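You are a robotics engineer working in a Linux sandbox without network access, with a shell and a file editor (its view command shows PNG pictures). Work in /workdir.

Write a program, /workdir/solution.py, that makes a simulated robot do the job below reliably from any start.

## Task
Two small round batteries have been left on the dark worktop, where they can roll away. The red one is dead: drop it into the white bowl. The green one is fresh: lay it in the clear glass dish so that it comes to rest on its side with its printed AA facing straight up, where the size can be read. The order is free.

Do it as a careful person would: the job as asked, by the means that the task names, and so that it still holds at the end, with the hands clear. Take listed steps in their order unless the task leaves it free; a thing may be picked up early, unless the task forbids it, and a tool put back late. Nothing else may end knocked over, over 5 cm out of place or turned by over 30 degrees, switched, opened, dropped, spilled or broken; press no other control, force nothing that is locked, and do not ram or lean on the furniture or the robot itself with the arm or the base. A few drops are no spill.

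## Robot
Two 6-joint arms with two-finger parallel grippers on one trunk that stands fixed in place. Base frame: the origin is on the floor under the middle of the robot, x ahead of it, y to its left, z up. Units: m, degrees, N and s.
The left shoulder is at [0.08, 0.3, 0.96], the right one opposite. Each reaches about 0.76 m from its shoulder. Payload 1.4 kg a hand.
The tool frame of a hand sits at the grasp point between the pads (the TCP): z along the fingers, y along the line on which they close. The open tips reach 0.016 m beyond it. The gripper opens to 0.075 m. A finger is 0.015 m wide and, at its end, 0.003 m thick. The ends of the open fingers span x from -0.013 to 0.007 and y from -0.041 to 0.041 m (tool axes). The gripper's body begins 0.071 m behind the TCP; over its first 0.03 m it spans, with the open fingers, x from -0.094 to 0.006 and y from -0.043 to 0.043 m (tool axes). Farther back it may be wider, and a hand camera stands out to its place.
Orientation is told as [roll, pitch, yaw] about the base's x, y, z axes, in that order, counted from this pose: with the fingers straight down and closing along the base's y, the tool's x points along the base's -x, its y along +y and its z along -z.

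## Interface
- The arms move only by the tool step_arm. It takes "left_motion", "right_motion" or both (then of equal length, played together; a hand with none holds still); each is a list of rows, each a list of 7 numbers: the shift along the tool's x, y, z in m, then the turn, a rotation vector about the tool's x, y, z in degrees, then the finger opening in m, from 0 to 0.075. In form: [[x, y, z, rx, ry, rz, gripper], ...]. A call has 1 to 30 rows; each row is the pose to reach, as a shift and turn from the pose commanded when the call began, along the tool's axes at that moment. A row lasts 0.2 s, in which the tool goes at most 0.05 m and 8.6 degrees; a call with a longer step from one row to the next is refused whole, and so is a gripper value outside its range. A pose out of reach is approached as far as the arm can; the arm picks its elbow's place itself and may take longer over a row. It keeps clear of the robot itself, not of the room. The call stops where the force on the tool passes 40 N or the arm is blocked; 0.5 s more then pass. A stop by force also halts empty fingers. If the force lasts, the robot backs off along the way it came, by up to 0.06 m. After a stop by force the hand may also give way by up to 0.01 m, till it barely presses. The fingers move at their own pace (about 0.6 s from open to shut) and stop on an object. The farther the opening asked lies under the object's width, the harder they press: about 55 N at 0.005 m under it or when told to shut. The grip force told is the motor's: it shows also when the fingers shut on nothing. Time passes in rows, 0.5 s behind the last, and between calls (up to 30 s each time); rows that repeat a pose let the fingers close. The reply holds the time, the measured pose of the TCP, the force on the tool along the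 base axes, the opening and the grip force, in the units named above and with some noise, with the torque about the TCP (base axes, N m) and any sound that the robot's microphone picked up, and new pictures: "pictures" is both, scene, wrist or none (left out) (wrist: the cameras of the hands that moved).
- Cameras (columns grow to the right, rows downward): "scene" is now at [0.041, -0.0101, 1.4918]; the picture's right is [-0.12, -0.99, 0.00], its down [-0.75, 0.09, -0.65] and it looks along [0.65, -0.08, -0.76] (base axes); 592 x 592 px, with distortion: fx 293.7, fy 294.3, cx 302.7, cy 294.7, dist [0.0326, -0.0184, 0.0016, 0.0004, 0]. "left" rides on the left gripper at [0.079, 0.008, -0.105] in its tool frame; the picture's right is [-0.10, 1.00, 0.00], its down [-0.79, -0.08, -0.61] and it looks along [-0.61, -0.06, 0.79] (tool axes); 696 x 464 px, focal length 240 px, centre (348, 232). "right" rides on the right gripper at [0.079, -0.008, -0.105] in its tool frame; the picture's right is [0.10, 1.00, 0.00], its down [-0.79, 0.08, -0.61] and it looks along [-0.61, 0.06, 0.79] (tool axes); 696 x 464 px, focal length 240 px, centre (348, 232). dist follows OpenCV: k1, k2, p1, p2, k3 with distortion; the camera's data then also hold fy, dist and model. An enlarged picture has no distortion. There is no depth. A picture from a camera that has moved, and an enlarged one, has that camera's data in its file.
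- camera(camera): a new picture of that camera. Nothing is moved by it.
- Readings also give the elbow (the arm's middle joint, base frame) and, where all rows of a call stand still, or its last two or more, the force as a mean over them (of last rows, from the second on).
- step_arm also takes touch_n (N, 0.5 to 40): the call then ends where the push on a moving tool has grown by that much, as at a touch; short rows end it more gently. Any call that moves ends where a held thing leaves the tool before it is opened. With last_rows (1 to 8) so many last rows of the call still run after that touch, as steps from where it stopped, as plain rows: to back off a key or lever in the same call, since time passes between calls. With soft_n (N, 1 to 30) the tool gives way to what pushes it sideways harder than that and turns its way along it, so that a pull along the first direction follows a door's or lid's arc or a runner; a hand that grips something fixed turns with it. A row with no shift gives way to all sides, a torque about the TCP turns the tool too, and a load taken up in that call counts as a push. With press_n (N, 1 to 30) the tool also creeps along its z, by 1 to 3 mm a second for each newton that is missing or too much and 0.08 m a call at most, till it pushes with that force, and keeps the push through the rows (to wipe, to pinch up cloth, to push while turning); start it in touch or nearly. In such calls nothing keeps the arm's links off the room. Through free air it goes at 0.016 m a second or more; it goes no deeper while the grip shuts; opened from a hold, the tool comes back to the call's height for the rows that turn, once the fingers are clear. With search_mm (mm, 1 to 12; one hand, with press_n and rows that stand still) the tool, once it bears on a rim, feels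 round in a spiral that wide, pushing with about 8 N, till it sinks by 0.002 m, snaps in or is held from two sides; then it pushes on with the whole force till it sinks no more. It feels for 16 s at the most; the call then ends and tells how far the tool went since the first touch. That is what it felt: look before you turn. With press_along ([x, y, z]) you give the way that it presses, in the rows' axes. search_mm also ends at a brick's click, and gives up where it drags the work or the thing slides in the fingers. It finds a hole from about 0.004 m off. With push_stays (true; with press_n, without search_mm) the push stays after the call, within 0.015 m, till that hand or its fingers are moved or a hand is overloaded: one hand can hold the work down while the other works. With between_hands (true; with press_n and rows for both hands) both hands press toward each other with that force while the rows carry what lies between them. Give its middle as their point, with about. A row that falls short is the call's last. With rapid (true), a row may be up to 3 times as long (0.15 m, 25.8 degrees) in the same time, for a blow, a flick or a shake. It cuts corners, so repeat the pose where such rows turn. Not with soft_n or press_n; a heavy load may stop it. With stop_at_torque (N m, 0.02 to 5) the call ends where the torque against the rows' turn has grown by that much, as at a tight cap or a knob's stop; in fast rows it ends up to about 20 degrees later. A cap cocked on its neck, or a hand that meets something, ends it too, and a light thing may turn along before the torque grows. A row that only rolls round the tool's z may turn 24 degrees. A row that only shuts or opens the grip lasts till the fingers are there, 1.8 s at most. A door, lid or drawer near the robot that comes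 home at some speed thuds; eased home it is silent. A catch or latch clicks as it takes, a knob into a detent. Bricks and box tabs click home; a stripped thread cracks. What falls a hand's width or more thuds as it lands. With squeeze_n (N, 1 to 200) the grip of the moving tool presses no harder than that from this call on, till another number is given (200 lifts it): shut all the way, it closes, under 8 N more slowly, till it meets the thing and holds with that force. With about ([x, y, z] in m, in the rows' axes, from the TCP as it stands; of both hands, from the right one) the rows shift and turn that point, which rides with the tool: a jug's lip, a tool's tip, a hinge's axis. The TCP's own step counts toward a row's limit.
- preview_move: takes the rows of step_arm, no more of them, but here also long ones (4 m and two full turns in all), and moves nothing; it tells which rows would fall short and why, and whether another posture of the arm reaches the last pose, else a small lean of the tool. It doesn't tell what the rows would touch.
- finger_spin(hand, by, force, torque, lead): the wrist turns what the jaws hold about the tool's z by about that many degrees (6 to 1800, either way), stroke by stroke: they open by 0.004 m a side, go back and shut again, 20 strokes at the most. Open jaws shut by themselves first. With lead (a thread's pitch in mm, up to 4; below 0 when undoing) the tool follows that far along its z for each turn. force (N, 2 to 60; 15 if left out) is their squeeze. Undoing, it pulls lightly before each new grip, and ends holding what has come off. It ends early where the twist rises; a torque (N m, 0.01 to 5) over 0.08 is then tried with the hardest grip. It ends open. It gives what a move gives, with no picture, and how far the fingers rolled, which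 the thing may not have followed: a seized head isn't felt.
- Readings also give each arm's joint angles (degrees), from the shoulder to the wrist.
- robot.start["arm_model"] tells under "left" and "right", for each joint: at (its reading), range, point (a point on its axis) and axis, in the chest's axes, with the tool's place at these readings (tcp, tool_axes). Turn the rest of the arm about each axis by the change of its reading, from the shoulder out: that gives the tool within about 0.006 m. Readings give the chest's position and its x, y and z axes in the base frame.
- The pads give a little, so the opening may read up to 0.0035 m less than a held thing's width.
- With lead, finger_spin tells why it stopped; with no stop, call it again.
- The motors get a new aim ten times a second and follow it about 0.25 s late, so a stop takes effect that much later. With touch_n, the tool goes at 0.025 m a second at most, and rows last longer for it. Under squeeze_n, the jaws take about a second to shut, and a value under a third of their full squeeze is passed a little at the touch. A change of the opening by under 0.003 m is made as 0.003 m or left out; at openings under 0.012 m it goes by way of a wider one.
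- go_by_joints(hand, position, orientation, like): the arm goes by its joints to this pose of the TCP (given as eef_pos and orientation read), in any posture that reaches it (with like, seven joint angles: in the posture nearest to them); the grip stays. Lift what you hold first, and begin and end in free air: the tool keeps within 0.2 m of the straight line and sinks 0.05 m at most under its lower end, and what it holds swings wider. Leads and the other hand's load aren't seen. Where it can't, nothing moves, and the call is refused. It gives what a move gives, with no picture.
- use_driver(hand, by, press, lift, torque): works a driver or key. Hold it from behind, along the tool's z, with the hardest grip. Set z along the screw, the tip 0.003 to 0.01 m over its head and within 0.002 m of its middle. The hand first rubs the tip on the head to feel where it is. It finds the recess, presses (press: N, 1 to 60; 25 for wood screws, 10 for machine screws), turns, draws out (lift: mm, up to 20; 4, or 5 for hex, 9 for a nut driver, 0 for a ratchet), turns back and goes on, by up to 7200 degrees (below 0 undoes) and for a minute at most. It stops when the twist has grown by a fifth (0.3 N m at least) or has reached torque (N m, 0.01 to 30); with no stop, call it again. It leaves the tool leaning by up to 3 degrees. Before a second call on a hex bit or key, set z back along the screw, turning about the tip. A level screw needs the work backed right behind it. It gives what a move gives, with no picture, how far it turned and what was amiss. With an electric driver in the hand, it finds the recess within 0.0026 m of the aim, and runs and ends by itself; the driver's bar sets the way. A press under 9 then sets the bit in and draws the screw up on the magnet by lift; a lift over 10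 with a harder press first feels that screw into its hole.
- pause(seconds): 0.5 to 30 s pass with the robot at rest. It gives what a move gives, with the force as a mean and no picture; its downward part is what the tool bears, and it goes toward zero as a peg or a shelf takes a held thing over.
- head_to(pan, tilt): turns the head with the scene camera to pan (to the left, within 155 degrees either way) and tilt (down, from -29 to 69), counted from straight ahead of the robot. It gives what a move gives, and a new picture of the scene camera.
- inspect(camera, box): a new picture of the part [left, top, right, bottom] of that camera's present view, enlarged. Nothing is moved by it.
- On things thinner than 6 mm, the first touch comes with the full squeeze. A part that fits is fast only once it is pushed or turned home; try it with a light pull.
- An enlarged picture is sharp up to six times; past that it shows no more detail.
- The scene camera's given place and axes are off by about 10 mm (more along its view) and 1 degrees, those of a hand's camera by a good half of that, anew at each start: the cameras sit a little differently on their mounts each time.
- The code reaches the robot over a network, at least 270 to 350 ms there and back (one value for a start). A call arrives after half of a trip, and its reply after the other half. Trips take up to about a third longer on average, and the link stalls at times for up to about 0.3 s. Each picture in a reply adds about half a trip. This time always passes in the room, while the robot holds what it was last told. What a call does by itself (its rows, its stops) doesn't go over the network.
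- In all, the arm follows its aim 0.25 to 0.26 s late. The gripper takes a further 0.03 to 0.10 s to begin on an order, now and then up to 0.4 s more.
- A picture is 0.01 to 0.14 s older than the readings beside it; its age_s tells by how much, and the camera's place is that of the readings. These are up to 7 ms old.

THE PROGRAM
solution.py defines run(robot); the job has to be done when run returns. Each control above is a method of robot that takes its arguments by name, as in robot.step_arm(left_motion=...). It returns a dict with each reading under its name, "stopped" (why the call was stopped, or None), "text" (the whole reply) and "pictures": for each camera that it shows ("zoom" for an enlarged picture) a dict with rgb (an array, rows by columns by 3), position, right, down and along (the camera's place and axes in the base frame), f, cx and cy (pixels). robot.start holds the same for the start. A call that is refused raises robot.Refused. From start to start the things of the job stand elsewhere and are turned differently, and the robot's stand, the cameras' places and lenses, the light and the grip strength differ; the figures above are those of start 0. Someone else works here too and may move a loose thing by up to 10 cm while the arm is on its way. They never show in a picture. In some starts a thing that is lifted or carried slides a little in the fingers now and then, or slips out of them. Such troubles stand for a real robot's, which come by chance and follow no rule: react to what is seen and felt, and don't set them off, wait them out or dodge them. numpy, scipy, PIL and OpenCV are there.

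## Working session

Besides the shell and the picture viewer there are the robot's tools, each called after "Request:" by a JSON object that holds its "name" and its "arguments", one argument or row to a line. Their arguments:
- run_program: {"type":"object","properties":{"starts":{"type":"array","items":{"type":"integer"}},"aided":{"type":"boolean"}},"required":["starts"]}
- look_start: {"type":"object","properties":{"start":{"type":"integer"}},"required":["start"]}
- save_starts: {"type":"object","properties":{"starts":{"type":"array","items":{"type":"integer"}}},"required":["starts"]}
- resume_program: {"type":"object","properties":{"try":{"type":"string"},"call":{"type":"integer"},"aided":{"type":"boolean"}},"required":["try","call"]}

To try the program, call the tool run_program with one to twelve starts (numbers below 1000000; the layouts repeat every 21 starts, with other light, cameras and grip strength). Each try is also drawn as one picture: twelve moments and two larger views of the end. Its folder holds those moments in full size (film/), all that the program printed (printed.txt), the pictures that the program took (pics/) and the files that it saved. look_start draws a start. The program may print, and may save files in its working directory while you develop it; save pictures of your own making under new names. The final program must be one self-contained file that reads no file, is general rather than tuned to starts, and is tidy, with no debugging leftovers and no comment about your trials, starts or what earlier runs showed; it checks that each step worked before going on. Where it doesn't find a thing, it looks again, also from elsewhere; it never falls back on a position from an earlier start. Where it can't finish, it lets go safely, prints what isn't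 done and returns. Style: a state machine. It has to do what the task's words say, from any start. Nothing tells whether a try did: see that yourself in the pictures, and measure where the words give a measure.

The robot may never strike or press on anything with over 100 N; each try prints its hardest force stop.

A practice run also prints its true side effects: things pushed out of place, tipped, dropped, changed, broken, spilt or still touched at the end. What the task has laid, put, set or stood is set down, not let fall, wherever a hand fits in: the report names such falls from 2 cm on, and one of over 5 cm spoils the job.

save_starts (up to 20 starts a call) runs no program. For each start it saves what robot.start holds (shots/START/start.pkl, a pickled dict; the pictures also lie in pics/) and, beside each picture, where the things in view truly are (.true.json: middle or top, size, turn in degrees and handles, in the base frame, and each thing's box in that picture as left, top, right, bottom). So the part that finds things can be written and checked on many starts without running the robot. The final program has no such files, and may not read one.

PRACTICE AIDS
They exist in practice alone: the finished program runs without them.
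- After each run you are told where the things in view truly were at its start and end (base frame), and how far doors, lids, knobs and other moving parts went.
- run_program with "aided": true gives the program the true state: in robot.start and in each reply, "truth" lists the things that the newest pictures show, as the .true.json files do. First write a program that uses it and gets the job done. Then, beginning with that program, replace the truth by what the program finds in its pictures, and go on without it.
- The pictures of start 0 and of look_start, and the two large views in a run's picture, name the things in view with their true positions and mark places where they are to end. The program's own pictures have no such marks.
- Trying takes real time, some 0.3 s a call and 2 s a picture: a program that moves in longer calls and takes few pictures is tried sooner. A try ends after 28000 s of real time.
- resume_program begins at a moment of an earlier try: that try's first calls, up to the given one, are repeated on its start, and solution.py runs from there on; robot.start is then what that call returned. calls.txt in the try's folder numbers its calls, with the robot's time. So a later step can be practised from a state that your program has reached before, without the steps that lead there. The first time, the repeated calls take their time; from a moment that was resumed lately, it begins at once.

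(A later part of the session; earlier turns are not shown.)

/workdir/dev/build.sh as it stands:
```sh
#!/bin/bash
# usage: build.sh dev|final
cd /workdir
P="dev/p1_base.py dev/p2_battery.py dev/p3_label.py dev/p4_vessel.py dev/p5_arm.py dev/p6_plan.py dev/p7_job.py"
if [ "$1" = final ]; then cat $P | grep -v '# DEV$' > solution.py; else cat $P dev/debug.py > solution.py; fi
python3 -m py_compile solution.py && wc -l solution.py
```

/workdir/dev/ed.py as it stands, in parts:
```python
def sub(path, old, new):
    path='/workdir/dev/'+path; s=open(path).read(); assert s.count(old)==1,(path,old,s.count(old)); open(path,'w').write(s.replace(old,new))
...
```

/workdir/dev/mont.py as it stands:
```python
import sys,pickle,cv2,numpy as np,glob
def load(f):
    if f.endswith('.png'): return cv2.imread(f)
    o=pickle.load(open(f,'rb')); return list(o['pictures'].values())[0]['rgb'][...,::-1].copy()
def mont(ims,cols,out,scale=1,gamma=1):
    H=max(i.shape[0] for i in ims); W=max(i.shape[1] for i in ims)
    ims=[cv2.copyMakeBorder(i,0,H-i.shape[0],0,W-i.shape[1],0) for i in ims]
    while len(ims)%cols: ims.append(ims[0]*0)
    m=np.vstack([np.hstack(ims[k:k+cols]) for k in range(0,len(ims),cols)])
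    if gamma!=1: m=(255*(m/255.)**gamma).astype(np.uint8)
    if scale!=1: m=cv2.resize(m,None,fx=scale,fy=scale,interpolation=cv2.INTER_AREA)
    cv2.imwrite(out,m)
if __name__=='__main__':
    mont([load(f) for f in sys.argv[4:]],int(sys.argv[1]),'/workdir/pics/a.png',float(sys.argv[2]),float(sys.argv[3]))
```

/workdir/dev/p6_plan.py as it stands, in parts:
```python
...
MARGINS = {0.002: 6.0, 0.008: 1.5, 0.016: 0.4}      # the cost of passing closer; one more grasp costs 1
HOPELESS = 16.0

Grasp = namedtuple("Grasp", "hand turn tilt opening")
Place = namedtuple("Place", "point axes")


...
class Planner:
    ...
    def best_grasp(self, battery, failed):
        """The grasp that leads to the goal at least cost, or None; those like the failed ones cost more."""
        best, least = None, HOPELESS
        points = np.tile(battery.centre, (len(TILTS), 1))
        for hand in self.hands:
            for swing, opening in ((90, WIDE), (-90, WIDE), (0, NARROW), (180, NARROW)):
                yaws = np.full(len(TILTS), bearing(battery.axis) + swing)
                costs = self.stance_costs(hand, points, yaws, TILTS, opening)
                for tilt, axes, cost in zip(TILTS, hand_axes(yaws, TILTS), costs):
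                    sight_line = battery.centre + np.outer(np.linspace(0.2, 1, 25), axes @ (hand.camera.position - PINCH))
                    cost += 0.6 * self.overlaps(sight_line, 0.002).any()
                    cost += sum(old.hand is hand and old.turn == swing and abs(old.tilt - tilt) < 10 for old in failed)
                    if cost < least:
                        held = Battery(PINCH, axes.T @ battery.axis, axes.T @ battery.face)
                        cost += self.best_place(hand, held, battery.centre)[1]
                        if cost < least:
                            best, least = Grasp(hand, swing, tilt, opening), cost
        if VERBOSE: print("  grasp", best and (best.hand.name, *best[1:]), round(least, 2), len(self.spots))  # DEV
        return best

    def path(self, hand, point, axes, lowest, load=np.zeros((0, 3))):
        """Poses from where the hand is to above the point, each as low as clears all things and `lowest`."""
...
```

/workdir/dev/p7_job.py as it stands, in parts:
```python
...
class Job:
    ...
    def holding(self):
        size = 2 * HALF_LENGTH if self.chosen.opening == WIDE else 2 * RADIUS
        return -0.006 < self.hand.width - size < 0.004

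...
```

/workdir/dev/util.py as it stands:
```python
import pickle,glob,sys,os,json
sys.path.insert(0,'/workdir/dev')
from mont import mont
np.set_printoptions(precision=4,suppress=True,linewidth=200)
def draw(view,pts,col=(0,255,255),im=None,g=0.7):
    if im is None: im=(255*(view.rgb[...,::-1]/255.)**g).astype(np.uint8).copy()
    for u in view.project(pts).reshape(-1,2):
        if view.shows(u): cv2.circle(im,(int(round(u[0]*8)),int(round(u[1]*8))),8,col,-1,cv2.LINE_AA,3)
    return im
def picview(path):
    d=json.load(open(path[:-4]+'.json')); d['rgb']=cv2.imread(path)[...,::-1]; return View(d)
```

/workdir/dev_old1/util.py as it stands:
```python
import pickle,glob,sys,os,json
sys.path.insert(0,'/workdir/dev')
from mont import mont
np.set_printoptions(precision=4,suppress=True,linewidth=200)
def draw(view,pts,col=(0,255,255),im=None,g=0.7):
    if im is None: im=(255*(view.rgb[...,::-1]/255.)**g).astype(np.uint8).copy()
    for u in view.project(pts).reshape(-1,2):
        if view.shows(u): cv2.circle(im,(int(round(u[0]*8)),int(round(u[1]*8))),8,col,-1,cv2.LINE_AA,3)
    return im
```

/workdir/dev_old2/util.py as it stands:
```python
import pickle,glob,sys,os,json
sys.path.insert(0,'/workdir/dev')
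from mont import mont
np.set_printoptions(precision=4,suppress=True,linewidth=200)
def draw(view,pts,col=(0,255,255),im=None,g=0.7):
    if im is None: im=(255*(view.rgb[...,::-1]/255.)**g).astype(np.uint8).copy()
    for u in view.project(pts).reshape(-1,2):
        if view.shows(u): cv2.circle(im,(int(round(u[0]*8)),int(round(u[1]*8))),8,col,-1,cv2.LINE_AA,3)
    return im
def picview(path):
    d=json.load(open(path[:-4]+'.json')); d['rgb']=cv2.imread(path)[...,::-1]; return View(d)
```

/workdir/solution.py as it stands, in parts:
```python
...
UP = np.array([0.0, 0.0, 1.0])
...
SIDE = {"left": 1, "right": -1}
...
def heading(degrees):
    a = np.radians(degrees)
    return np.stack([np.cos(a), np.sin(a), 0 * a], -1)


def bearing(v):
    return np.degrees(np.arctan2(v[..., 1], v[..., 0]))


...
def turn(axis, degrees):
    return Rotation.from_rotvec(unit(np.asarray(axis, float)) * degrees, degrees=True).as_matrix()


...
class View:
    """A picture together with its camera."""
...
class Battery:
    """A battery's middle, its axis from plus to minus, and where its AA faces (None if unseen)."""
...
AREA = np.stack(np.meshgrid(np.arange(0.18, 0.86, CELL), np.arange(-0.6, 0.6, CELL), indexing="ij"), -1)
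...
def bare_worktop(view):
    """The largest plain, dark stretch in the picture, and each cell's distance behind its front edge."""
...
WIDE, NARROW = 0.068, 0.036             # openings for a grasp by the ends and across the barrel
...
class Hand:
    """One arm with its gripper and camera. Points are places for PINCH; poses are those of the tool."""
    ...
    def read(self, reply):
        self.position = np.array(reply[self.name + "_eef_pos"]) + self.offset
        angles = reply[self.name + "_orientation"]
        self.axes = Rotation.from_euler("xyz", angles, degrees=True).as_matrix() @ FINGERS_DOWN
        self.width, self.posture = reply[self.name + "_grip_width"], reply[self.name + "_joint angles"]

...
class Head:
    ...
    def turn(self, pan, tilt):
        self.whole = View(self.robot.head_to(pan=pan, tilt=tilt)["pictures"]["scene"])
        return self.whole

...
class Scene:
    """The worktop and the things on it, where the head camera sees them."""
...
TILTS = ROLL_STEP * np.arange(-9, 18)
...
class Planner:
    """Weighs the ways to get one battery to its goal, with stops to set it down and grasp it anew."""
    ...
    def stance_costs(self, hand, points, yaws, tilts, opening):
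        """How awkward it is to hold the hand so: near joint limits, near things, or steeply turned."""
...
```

```bash
cd /workdir; cat dev/plan_test.py dev/debug.py dev/story.py dev/rel.py dev/ed.py; time python3 dev/plan_test.py
```

```text
import sys
exec(open('/workdir/solution.py').read()); exec(open('/workdir/dev/util.py').read())
class R: pass
import time
VERBOSE=False
for s in (map(int,sys.argv[1:]) if sys.argv[1:] else range(21)):
    st=pickle.load(open(f'/workdir/shots/{s}/start.pkl','rb')); r=R(); r.start=st
    T=json.load(open(glob.glob(f'/workdir/shots/{s}/pics/*scene*.true.json')[0])); T=T if isinstance(T,list) else T['things']
    hands=[Hand(r,n) for n in SIDE]; sc=Scene(); v=View(st['pictures']['scene'])
    bare,sc.inland=bare_worktop(v)
    try:
        sc.vessels['red'].centre=np.array([t for t in T if t['name']=='white breakfast bowl'][0]['centre'][:2])
        sc.vessels['green'].centre=np.array([t for t in T if t['name']=='glass dish' and 'centre' in t][0]['centre'][:2])
    except IndexError: print(s,'missing'); continue
    for t in T:
        if t['name']=='aa battery':
            l,tp,rr,bt=t['box']; crop=v.rgb[tp:bt+1,l:rr+1]; c='green' if (crop[...,1]-crop[...,0]).max()>(crop[...,0]-crop[...,1]).max() else 'red'
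            ax=heading(t['yaw']); sc.batteries[c]=Battery(np.array(t['centre']),ax,turn(ax,43)@UP)
    sc.clutter=(AREA[...,0]>0.70)
    out=[]
    for c in ('red','green'):
        b=sc.batteries[c]
        if b is None: out.append(c+' none'); continue
        t0=time.time(); pl=Planner(sc,hands,c); t1=time.time()-t0
        for it in range(5):
            g=pl.best_grasp(b,[])
            if g is None: out.append(c+' NO GRASP'); break
            ax=hand_axes(bearing(b.axis)+g.turn,g.tilt); held=Battery(PINCH,ax.T@b.axis,ax.T@b.face)
            p,cost=pl.best_place(g.hand,held,b.centre)
            c0=pl.stance_costs(g.hand,b.centre[None],np.array([bearing(b.axis)+g.turn]),np.array([g.tilt]),g.opening)[0]
            b=Battery(p.point,p.axes@held.axis,p.axes@held.face)
            out.append(f"{c[0]}:{g.hand.name[0]}{'E' if g.opening==WIDE else 'A'} {g.tilt:.0f}({c0:.1f})>{yaw_and_tilt(p.axes)[1]:.0f}{'*' if sc.vessels[c].holds(p.point) else np.round(p.point[:2],2)}r{b.roll():.0f}({cost:.1f})")
            rl=UPPERMOST+round((b.roll()-UPPERMOST)/(360/14))*360/14; ax=unit(b.axis*[1,1,0]); b=Battery(b.centre,ax,turn(ax,rl)@UP)
            if sc.vessels[c].holds(p.point) and (c=='red' or abs(b.roll())<7): break
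        if c=='red': sc.batteries[c]=None
    print(s,len(pl.spots),f'{t1:.1f}s',' | '.join(out))


# DEV harness
import sys, traceback, time
VERBOSE = True
NOTES = []
np.set_printoptions(precision=3, suppress=True, linewidth=250)
def note(*a):
    print('NOTE', *a); NOTES.append(' '.join(map(str, a)))
class Spy:
    def __init__(s, r): s.r = r; s.start = r.start; s.Refused = r.Refused; s.truth = r.start.get('truth'); s.n = 0
    def __getattr__(s, n):
        def f(**k):
            o = getattr(s.r, n)(**k); s.n += 1
            if o.get('truth'): s.truth = o['truth']
            if n in ('camera', 'inspect', 'head_to'): print('     #', s.n, n, k.get('camera'))
            if 'sound' in o.get('text', '').lower() or 'heard' in o.get('text', '').lower(): print('     SOUND', [l for l in o['text'].splitlines() if 'sound' in l.lower() or 'heard' in l.lower()])
            return o
        return f
def report(job):
    for t in job.robot.truth or []:
        if t['name'] == 'aa battery': print('      truth', t['centre'], t['yaw'], 'tilt', t['tilt'], t['foot_top_z'])
        if t['name'] in ('glass dish', 'white breakfast bowl') and 'centre' in t: print('      tv', t['name'], t['centre'])
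_run = run
def run(robot):
    out = sys.stdout; sys.stdout = open('log.txt', 'w', buffering=1)
    try:
        job = Job(Spy(robot)); job.run()
        g = job.scene.batteries['green']
        print('calls', job.robot.n, 'plans', job.plans, 'done', job.done('red'), job.done('green'), 'roll', g and round(float(g.roll()), 1), NOTES, file=out)
    except Exception: traceback.print_exc(file=out)
    sys.stdout.close(); sys.stdout = out
import sys,re
for run in sys.argv[1:]:
    L=open(run+'/log.txt').read().splitlines(); out=[]; last=None
    for i,l in enumerate(L):
        s=l.strip()
        if s.startswith('== '):
            st=s.split()[1]
            if st in('SURVEY',):
                tr=[re.sub(r'truth |\] -?[\d.]+ tilt|\[[\d., ]+\]$',lambda m:{'t':'',']':'] t','[':''}[m.group(0)[0]],x.strip()) for x in L[i+1:i+5] if x.strip().startswith('truth')]
                out.append(f'\n  L{i+1} SURVEY '+' '.join(tr))
            elif st not in('WITHDRAW','PLAN','PREPARE'): out.append(st[:3].lower())
        elif s.startswith('grasp '): out.append(re.sub(r"np.float64\((-?\d+)\.\d*\)",r'\1',s[6:]).replace("'",''))
        elif s.startswith('NOTE') and 'flip' not in s: out.append(f'<L{i+1} {s[5:50]}>')
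        elif s.startswith('touched'): out.append(s.replace('touched at','td'))
        elif s.startswith('SOUND'): out.append(s[:80])
    print(run,' '.join(out))
import sys,re
import numpy as np
for run in sys.argv[1:]:
    L=open(run+'/log.txt').read().splitlines()
    for i,l in enumerate(L):
        if l.startswith('== RELEASE green'):
            j=i+1
            while not L[j].startswith('== '): j+=1
            seg=L[i:j]; k=[n for n,x in enumerate(seg) if 'touched' in x]
            if not k: continue
            pl=[x for x in L[max(0,i-12):i] if x.strip().startswith('place')]
            tr=[re.match(r'\s+truth \[(.*?)\] (\S+) tilt (\d+)',x) for x in seg[k[0]:]]; tr=[(np.array(eval(m.group(1))),int(m.group(3))) for m in tr if m]
            first=[re.match(r'\s+truth \[(.*?)\] (\S+) tilt (\d+)',x) for x in seg[:4]]; first=[(np.array(eval(m.group(1))),int(m.group(3))) for m in first if m]
            if first:
                g=max(first,key=lambda t:t[0][2]); tr=[t for t in tr if np.linalg.norm(t[0]-g[0])<0.07]
            rolls=[x.split()[1] for x in seg[k[0]:] if x.strip().startswith('roll')]
            print(run[-8:],i+1,re.sub(r'\s+',' ',pl[-1])[6:] if pl else '',seg[k[0]].strip(),'| read',rolls,'| true',g[1] if first else '',[t[1] for t in tr],[t[0][2] for t in tr], np.round((tr[-1][0]-tr[0][0])*1000) if tr else '')
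def sub(path, old, new):
    path='/workdir/dev/'+path; s=open(path).read(); assert s.count(old)==1,(path,old,s.count(old)); open(path,'w').write(s.replace(old,new))
def between(path,a,b,new):
    path='/workdir/dev/'+path; s=open(path).read(); i=s.index(a); j=s.index(b,i) if b else len(s); open(path,'w').write(s[:i]+new+s[j:])
0 42 0.5s r:lE 15(0.0)>15*r43(0.4) | g:rE 44(0.2)>10*r10(1.0)
1 44 0.5s r:lA 44(0.2)>15*r43(0.5) | g:rE 41(0.2)>3*r4(0.3)
2 17 0.3s r:lE 15(0.0)>39*r20(0.8) | g:rE 18(0.1)>31*r30(1.8) | g:rE 10(0.0)>36*r4(0.2)
3 34 0.4s r:lA 31(8.8)>15*r43(0.4) | g:lE 8(0.0)>18[0.46 0.08]r33(1.5) | g:rE 36(0.1)>10*r4(0.1)
4 30 0.4s r:lA 15(0.0)>33*r43(0.4) | g:rA 28(0.0)>28[ 0.58 -0.24]r43(3.7) | g:rE 44(0.2)>-8*r4(0.9)
5 62 1.5s r:lE 15(0.0)>15*r43(0.4) | g:lE 21(0.0)>33[0.42 0.  ]r30(1.5) | g:lE 10(0.0)>36*r4(0.3)
6 49 0.9s r:rA 44(0.6)>44[ 0.42 -0.08]r43(2.2) | r:lE 26(0.1)>15*r45(0.5) | g:rE 15(0.0)>28[ 0.42 -0.08]r30(1.4) | g:rE 5(0.0)>31*r4(0.3)
7 21 0.2s r:lA 23(2.0)>15*r43(0.4) | g:rE 41(0.2)>3*r4(0.3)
8 56 0.7s r:lA 18(0.0)>15*r43(0.4) | g:rE 36(2.2)>44[ 0.42 -0.04]r35(2.0) | g:rE 8(0.0)>33*r4(0.3)
9 27 0.3s r:rE 36(0.1)>26[ 0.54 -0.08]r53(1.8) | r:lE 41(0.2)>15*r81(0.5) | g:rE 41(0.2)>3*r4(0.3)
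10 56 1.5s r:lA 15(0.0)>15*r43(0.4) | g:rE 41(0.2)>3*r4(0.3)
11 64 1.6s r:lA 18(0.0)>15*r43(0.4) | g:rE 44(0.2)>26[0.42 0.04]r61(2.3) | g:lE -13(0.4)>36*r7(0.4)
12 49 1.0s r:lE 21(0.0)>15*r38(0.4) | g:lE 5(0.5)>18[0.42 0.04]r30(1.4) | g:rE 36(0.1)>10*r4(0.2)
13 66 2.4s r:lA 33(0.0)>15*r43(0.5) | g:lE 31(0.0)>18[0.5  0.08]r30(1.4) | g:rE 36(0.1)>10*r4(0.2)
14 18 0.2s r:rA 36(0.1)>36[0.54 0.  ]r43(4.4) | r:lE 33(2.2)>28*r61(0.4) | g:rE 39(0.1)>26[ 0.58 -0.12]r30(2.3) | g:rE 44(0.2)>21*r7(0.9)
15 21 0.2s r:lA 15(0.0)>18*r43(0.4) | g:rE 36(0.1)>23[ 0.54 -0.08]r30(3.3) | g:rE 44(0.2)>18[ 0.54 -0.12]r4(1.7) | g:rE 36(0.1)>36*r4(0.3)
16 48 0.6s r:lA 23(0.0)>18*r43(0.4) | g:lE 13(0.0)>26[0.46 0.04]r30(1.6) | g:rE 26(0.1)>3*r7(0.4)
17 30 0.4s r:lE 28(0.0)>15*r30(0.4) | g:rE 44(0.3)>13*r12(1.0)
18 28 0.5s r:rA 36(0.1)>36[0.46 0.08]r43(1.8) | r:lE 33(0.0)>18*r40(0.4) | g:rE 18(0.0)>31[ 0.5  -0.12]r30(1.5) | g:rE 10(0.0)>36*r4(0.3)
19 41 0.5s r:lE 21(0.0)>15*r48(0.4) | g:lE 26(0.1)>13[0.46 0.04]r30(1.4) | g:rE 36(0.1)>10*r4(0.1)
20 34 0.6s r:lA 28(0.0)>18*r43(0.5) | g:rA 31(2.3)>31[ 0.46 -0.04]r43(3.6) | g:rE 44(0.2)>-5*r7(0.9)
real	0m35.846s
user	0m30.303s
sys	0m5.766s
```

```bash
cd /workdir; cat > /tmp/t3.py <<'E'
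import sys
exec(open('/workdir/solution.py').read()); exec(open('/workdir/dev/util.py').read())
class R: pass
VERBOSE=False
s=int(sys.argv[1]); c=sys.argv[2]
st=pickle.load(open(f'/workdir/shots/{s}/start.pkl','rb')); r=R(); r.start=st
T=json.load(open(glob.glob(f'/workdir/shots/{s}/pics/*scene*.true.json')[0])); T=T if isinstance(T,list) else T['things']
hands=[Hand(r,n) for n in SIDE]; sc=Scene(); v=View(st['pictures']['scene'])
bare,sc.inland=bare_worktop(v)
sc.vessels['red'].centre=np.array([t for t in T if t['name']=='white breakfast bowl'][0]['centre'][:2])
sc.vessels['green'].centre=np.array([t for t in T if t['name']=='glass dish' and 'centre' in t][0]['centre'][:2])
for t in T:
    if t['name']=='aa battery':
        l,tp,rr,bt=t['box']; crop=v.rgb[tp:bt+1,l:rr+1]; cc='green' if (crop[...,1]-crop[...,0]).max()>(crop[...,0]-crop[...,1]).max() else 'red'
        ax=heading(t['yaw']); sc.batteries[cc]=Battery(np.array(t['centre']),ax,turn(ax,43)@UP)
sc.clutter=(AREA[...,0]>0.70)
b=sc.batteries[c]; print(b.centre,bearing(b.axis),{k:v.centre for k,v in sc.vessels.items()})
pl=Planner(sc,hands,c)
for h in hands:
  for swing,op in ((90,WIDE),(-90,WIDE),(0,NARROW),(180,NARROW)):
    for d in ((0,) if op==WIDE else (-20,-10,0,10,20)):
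      pts=np.tile(b.centre,(len(TILTS),1)); yaws=np.full(len(TILTS),bearing(b.axis)+swing+d)
      cs=pl.stance_costs(h,pts,yaws,TILTS,op)
      if np.isfinite(cs).any(): print(h.name,swing,d,' '.join(f'{t:.0f}:{x:.1f}' for t,x in zip(TILTS,cs) if np.isfinite(x)))
E
python3 /tmp/t3.py 3 red; python3 /tmp/t3.py 7 red;  python3 /tmp/t3.py 14 red; python3 dev/story.py runs/013_start108
```

```text
[0.603 0.15  0.912] -36.0 {'red': array([0.516, 0.284]), 'green': array([ 0.486, -0.189])}
left 0 -20 33:0.8 36:0.7 39:0.8 41:2.5 44:3.0
left 0 -10 31:8.8 33:9.2 36:9.7 39:10.4 41:10.9 44:11.5
left 0 0 31:8.8 33:9.2 36:9.7 39:10.3 41:11.0 44:11.5
left 0 10 28:2.4 31:2.5 33:8.9 36:10.3 39:10.7 41:11.0 44:11.6
left 0 20 28:2.1 31:2.2 33:2.2 36:2.2 39:2.2 41:2.3 44:2.4
[0.553 0.098 0.912] -38.0 {'red': array([0.467, 0.279]), 'green': array([ 0.449, -0.135])}
left 0 -20 26:8.8 28:9.2 31:9.5 33:9.7 36:10.4 39:10.6 41:11.6 44:12.2
left 0 -10 23:2.2 26:8.6 28:9.0 31:9.4 33:9.4 36:9.5 39:9.7 41:10.3 44:10.9
left 0 0 23:2.0 26:8.3 28:8.4 31:8.8 33:8.9 36:9.0 39:9.3 41:9.4 44:9.4
left 0 10 23:0.0 26:0.0 28:0.0 31:0.0 33:0.0 36:0.1 39:0.1 41:0.1 44:0.2
left 0 20 23:0.0 26:0.0 28:0.0 31:0.0 33:0.0 36:0.1 39:0.1 41:0.1 44:0.2
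right 90 0 44:8.9
[ 0.588 -0.081  0.912] 18.0 {'red': array([0.572, 0.135]), 'green': array([ 0.602, -0.292])}
right 0 -20 33:0.1 36:0.1 39:0.1 41:0.2 44:0.2
right 0 -10 31:0.0 33:0.0 36:0.1 39:0.1 41:0.1 44:0.2
right 0 0 31:0.0 33:0.0 36:0.1 39:0.1 41:0.1 44:0.2
right 0 10 31:0.0 33:0.0 36:0.1 39:0.1 41:0.1 44:0.7
right 0 20 31:0.0 33:0.0 36:0.1 39:0.1 41:0.2 44:0.7
runs/013_start108 
  L16 SURVEY [0.439, 0.058, 0.912] t 0  [0.603, 0.15, 0.912] t 0  (left, 0, 30, 0.036) 1.59 24 app 
  L52 SURVEY [0.439, 0.058, 0.912] t 0  [0.603, 0.15, 0.912] t 0  (left, 0, 30, 0.036) 3.17 22 app gra car rel 
  L157 SURVEY [0.439, 0.058, 0.912] t 0  [0.52, 0.283, 0.919] t 11  (left, -90, 10, 0.068) 1.45 27 app gra car rel td 3.9 2 
  L308 SURVEY [0.468, 0.068, 0.912] t 13  [0.52, 0.283, 0.919] t 11  (right, 90, 38, 0.068) 0.31 27 app gra car rel td -0.9 2 
  L463 SURVEY [0.483, -0.188, 0.917] t 39  [0.52, 0.283, 0.919] t 11  fin
```

View /workdir/shots/3/pics/000_scene.png

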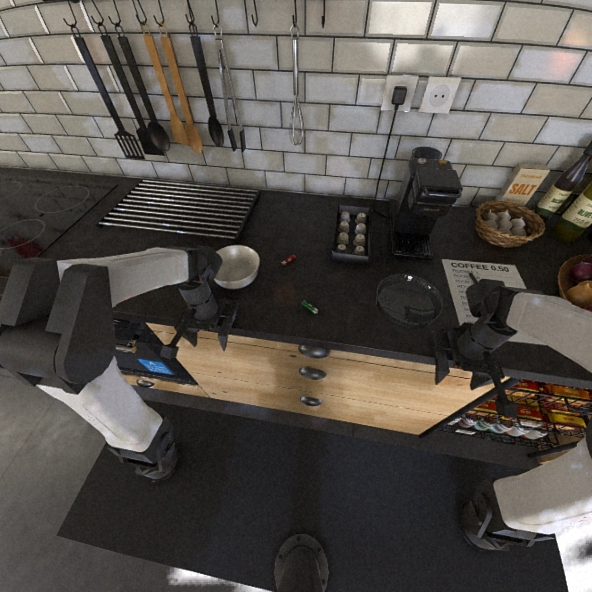

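```bash
cd /workdir; cat > /tmp/e.py <<'E'
import sys; sys.path.insert(0,'/workdir/dev')
from ed import *
sub('p6_plan.py','''HOPELESS = 16.0
''','''HOPELESS = 16.0
# The hand's yaw from the battery's axis, the opening and the cost: by the ends, or across, more or less squarely.
GRIPS = [(90, WIDE, 0.0), (-90, WIDE, 0.0)] + [(end + skew, NARROW, (skew / 22) ** 2)
                                               for skew in (0, 10, -10, 20, -20) for end in (0, 180)]
''')
sub('p6_plan.py','''            for swing, opening in ((90, WIDE), (-90, WIDE), (0, NARROW), (180, NARROW)):
                yaws = np.full(len(TILTS), bearing(battery.axis) + swing)
                costs = self.stance_costs(hand, points, yaws, TILTS, opening)
''','''            for swing, opening, skew_cost in GRIPS:
                yaws = np.full(len(TILTS), bearing(battery.axis) + swing)
                costs = self.stance_costs(hand, points, yaws, TILTS, opening) + skew_cost
''')
sub('p7_job.py','''return -0.006 < self.hand.width - size < 0.004''','''return abs(self.hand.width - size) < 0.006''')
E
python3 /tmp/e.py; dev/build.sh dev; python3 dev/plan_test.py 3 4 7 8 14 15 20
```

```text
1323 solution.py
3 34 0.5s r:lA 36(0.7)>15*r50(0.4) | g:lE 8(0.0)>18[0.46 0.08]r33(1.5) | g:rE 36(0.1)>10*r4(0.1)
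4 30 0.3s r:lA 15(0.0)>33*r43(0.4) | g:rA 28(0.0)>28[ 0.58 -0.24]r43(3.7) | g:rE 44(0.2)>-8*r4(0.9)
7 21 0.2s r:lA 23(0.0)>15*r42(0.4) | g:rE 41(0.2)>3*r4(0.3)
8 56 0.7s r:lA 18(0.0)>15*r43(0.4) | g:rE 36(2.2)>44[ 0.42 -0.04]r35(2.0) | g:rE 8(0.0)>33*r4(0.3)
14 18 0.2s r:rA 36(0.1)>36[0.54 0.  ]r43(2.7) | r:lE 33(0.6)>28*r61(0.4) | g:rE 39(0.1)>26[ 0.58 -0.12]r30(2.3) | g:rE 44(0.2)>21*r7(0.9)
15 21 0.2s r:lA 15(0.0)>18*r43(0.4) | g:rE 36(0.1)>23[ 0.54 -0.08]r30(3.3) | g:rE 44(0.2)>18[ 0.54 -0.12]r4(1.7) | g:rE 36(0.1)>36*r4(0.3)
20 34 0.6s r:lA 28(0.0)>18*r43(0.5) | g:rA 31(0.6)>33[0.46 0.08]r44(3.5) | g:rE 44(0.2)>-5*r7(1.0)
```

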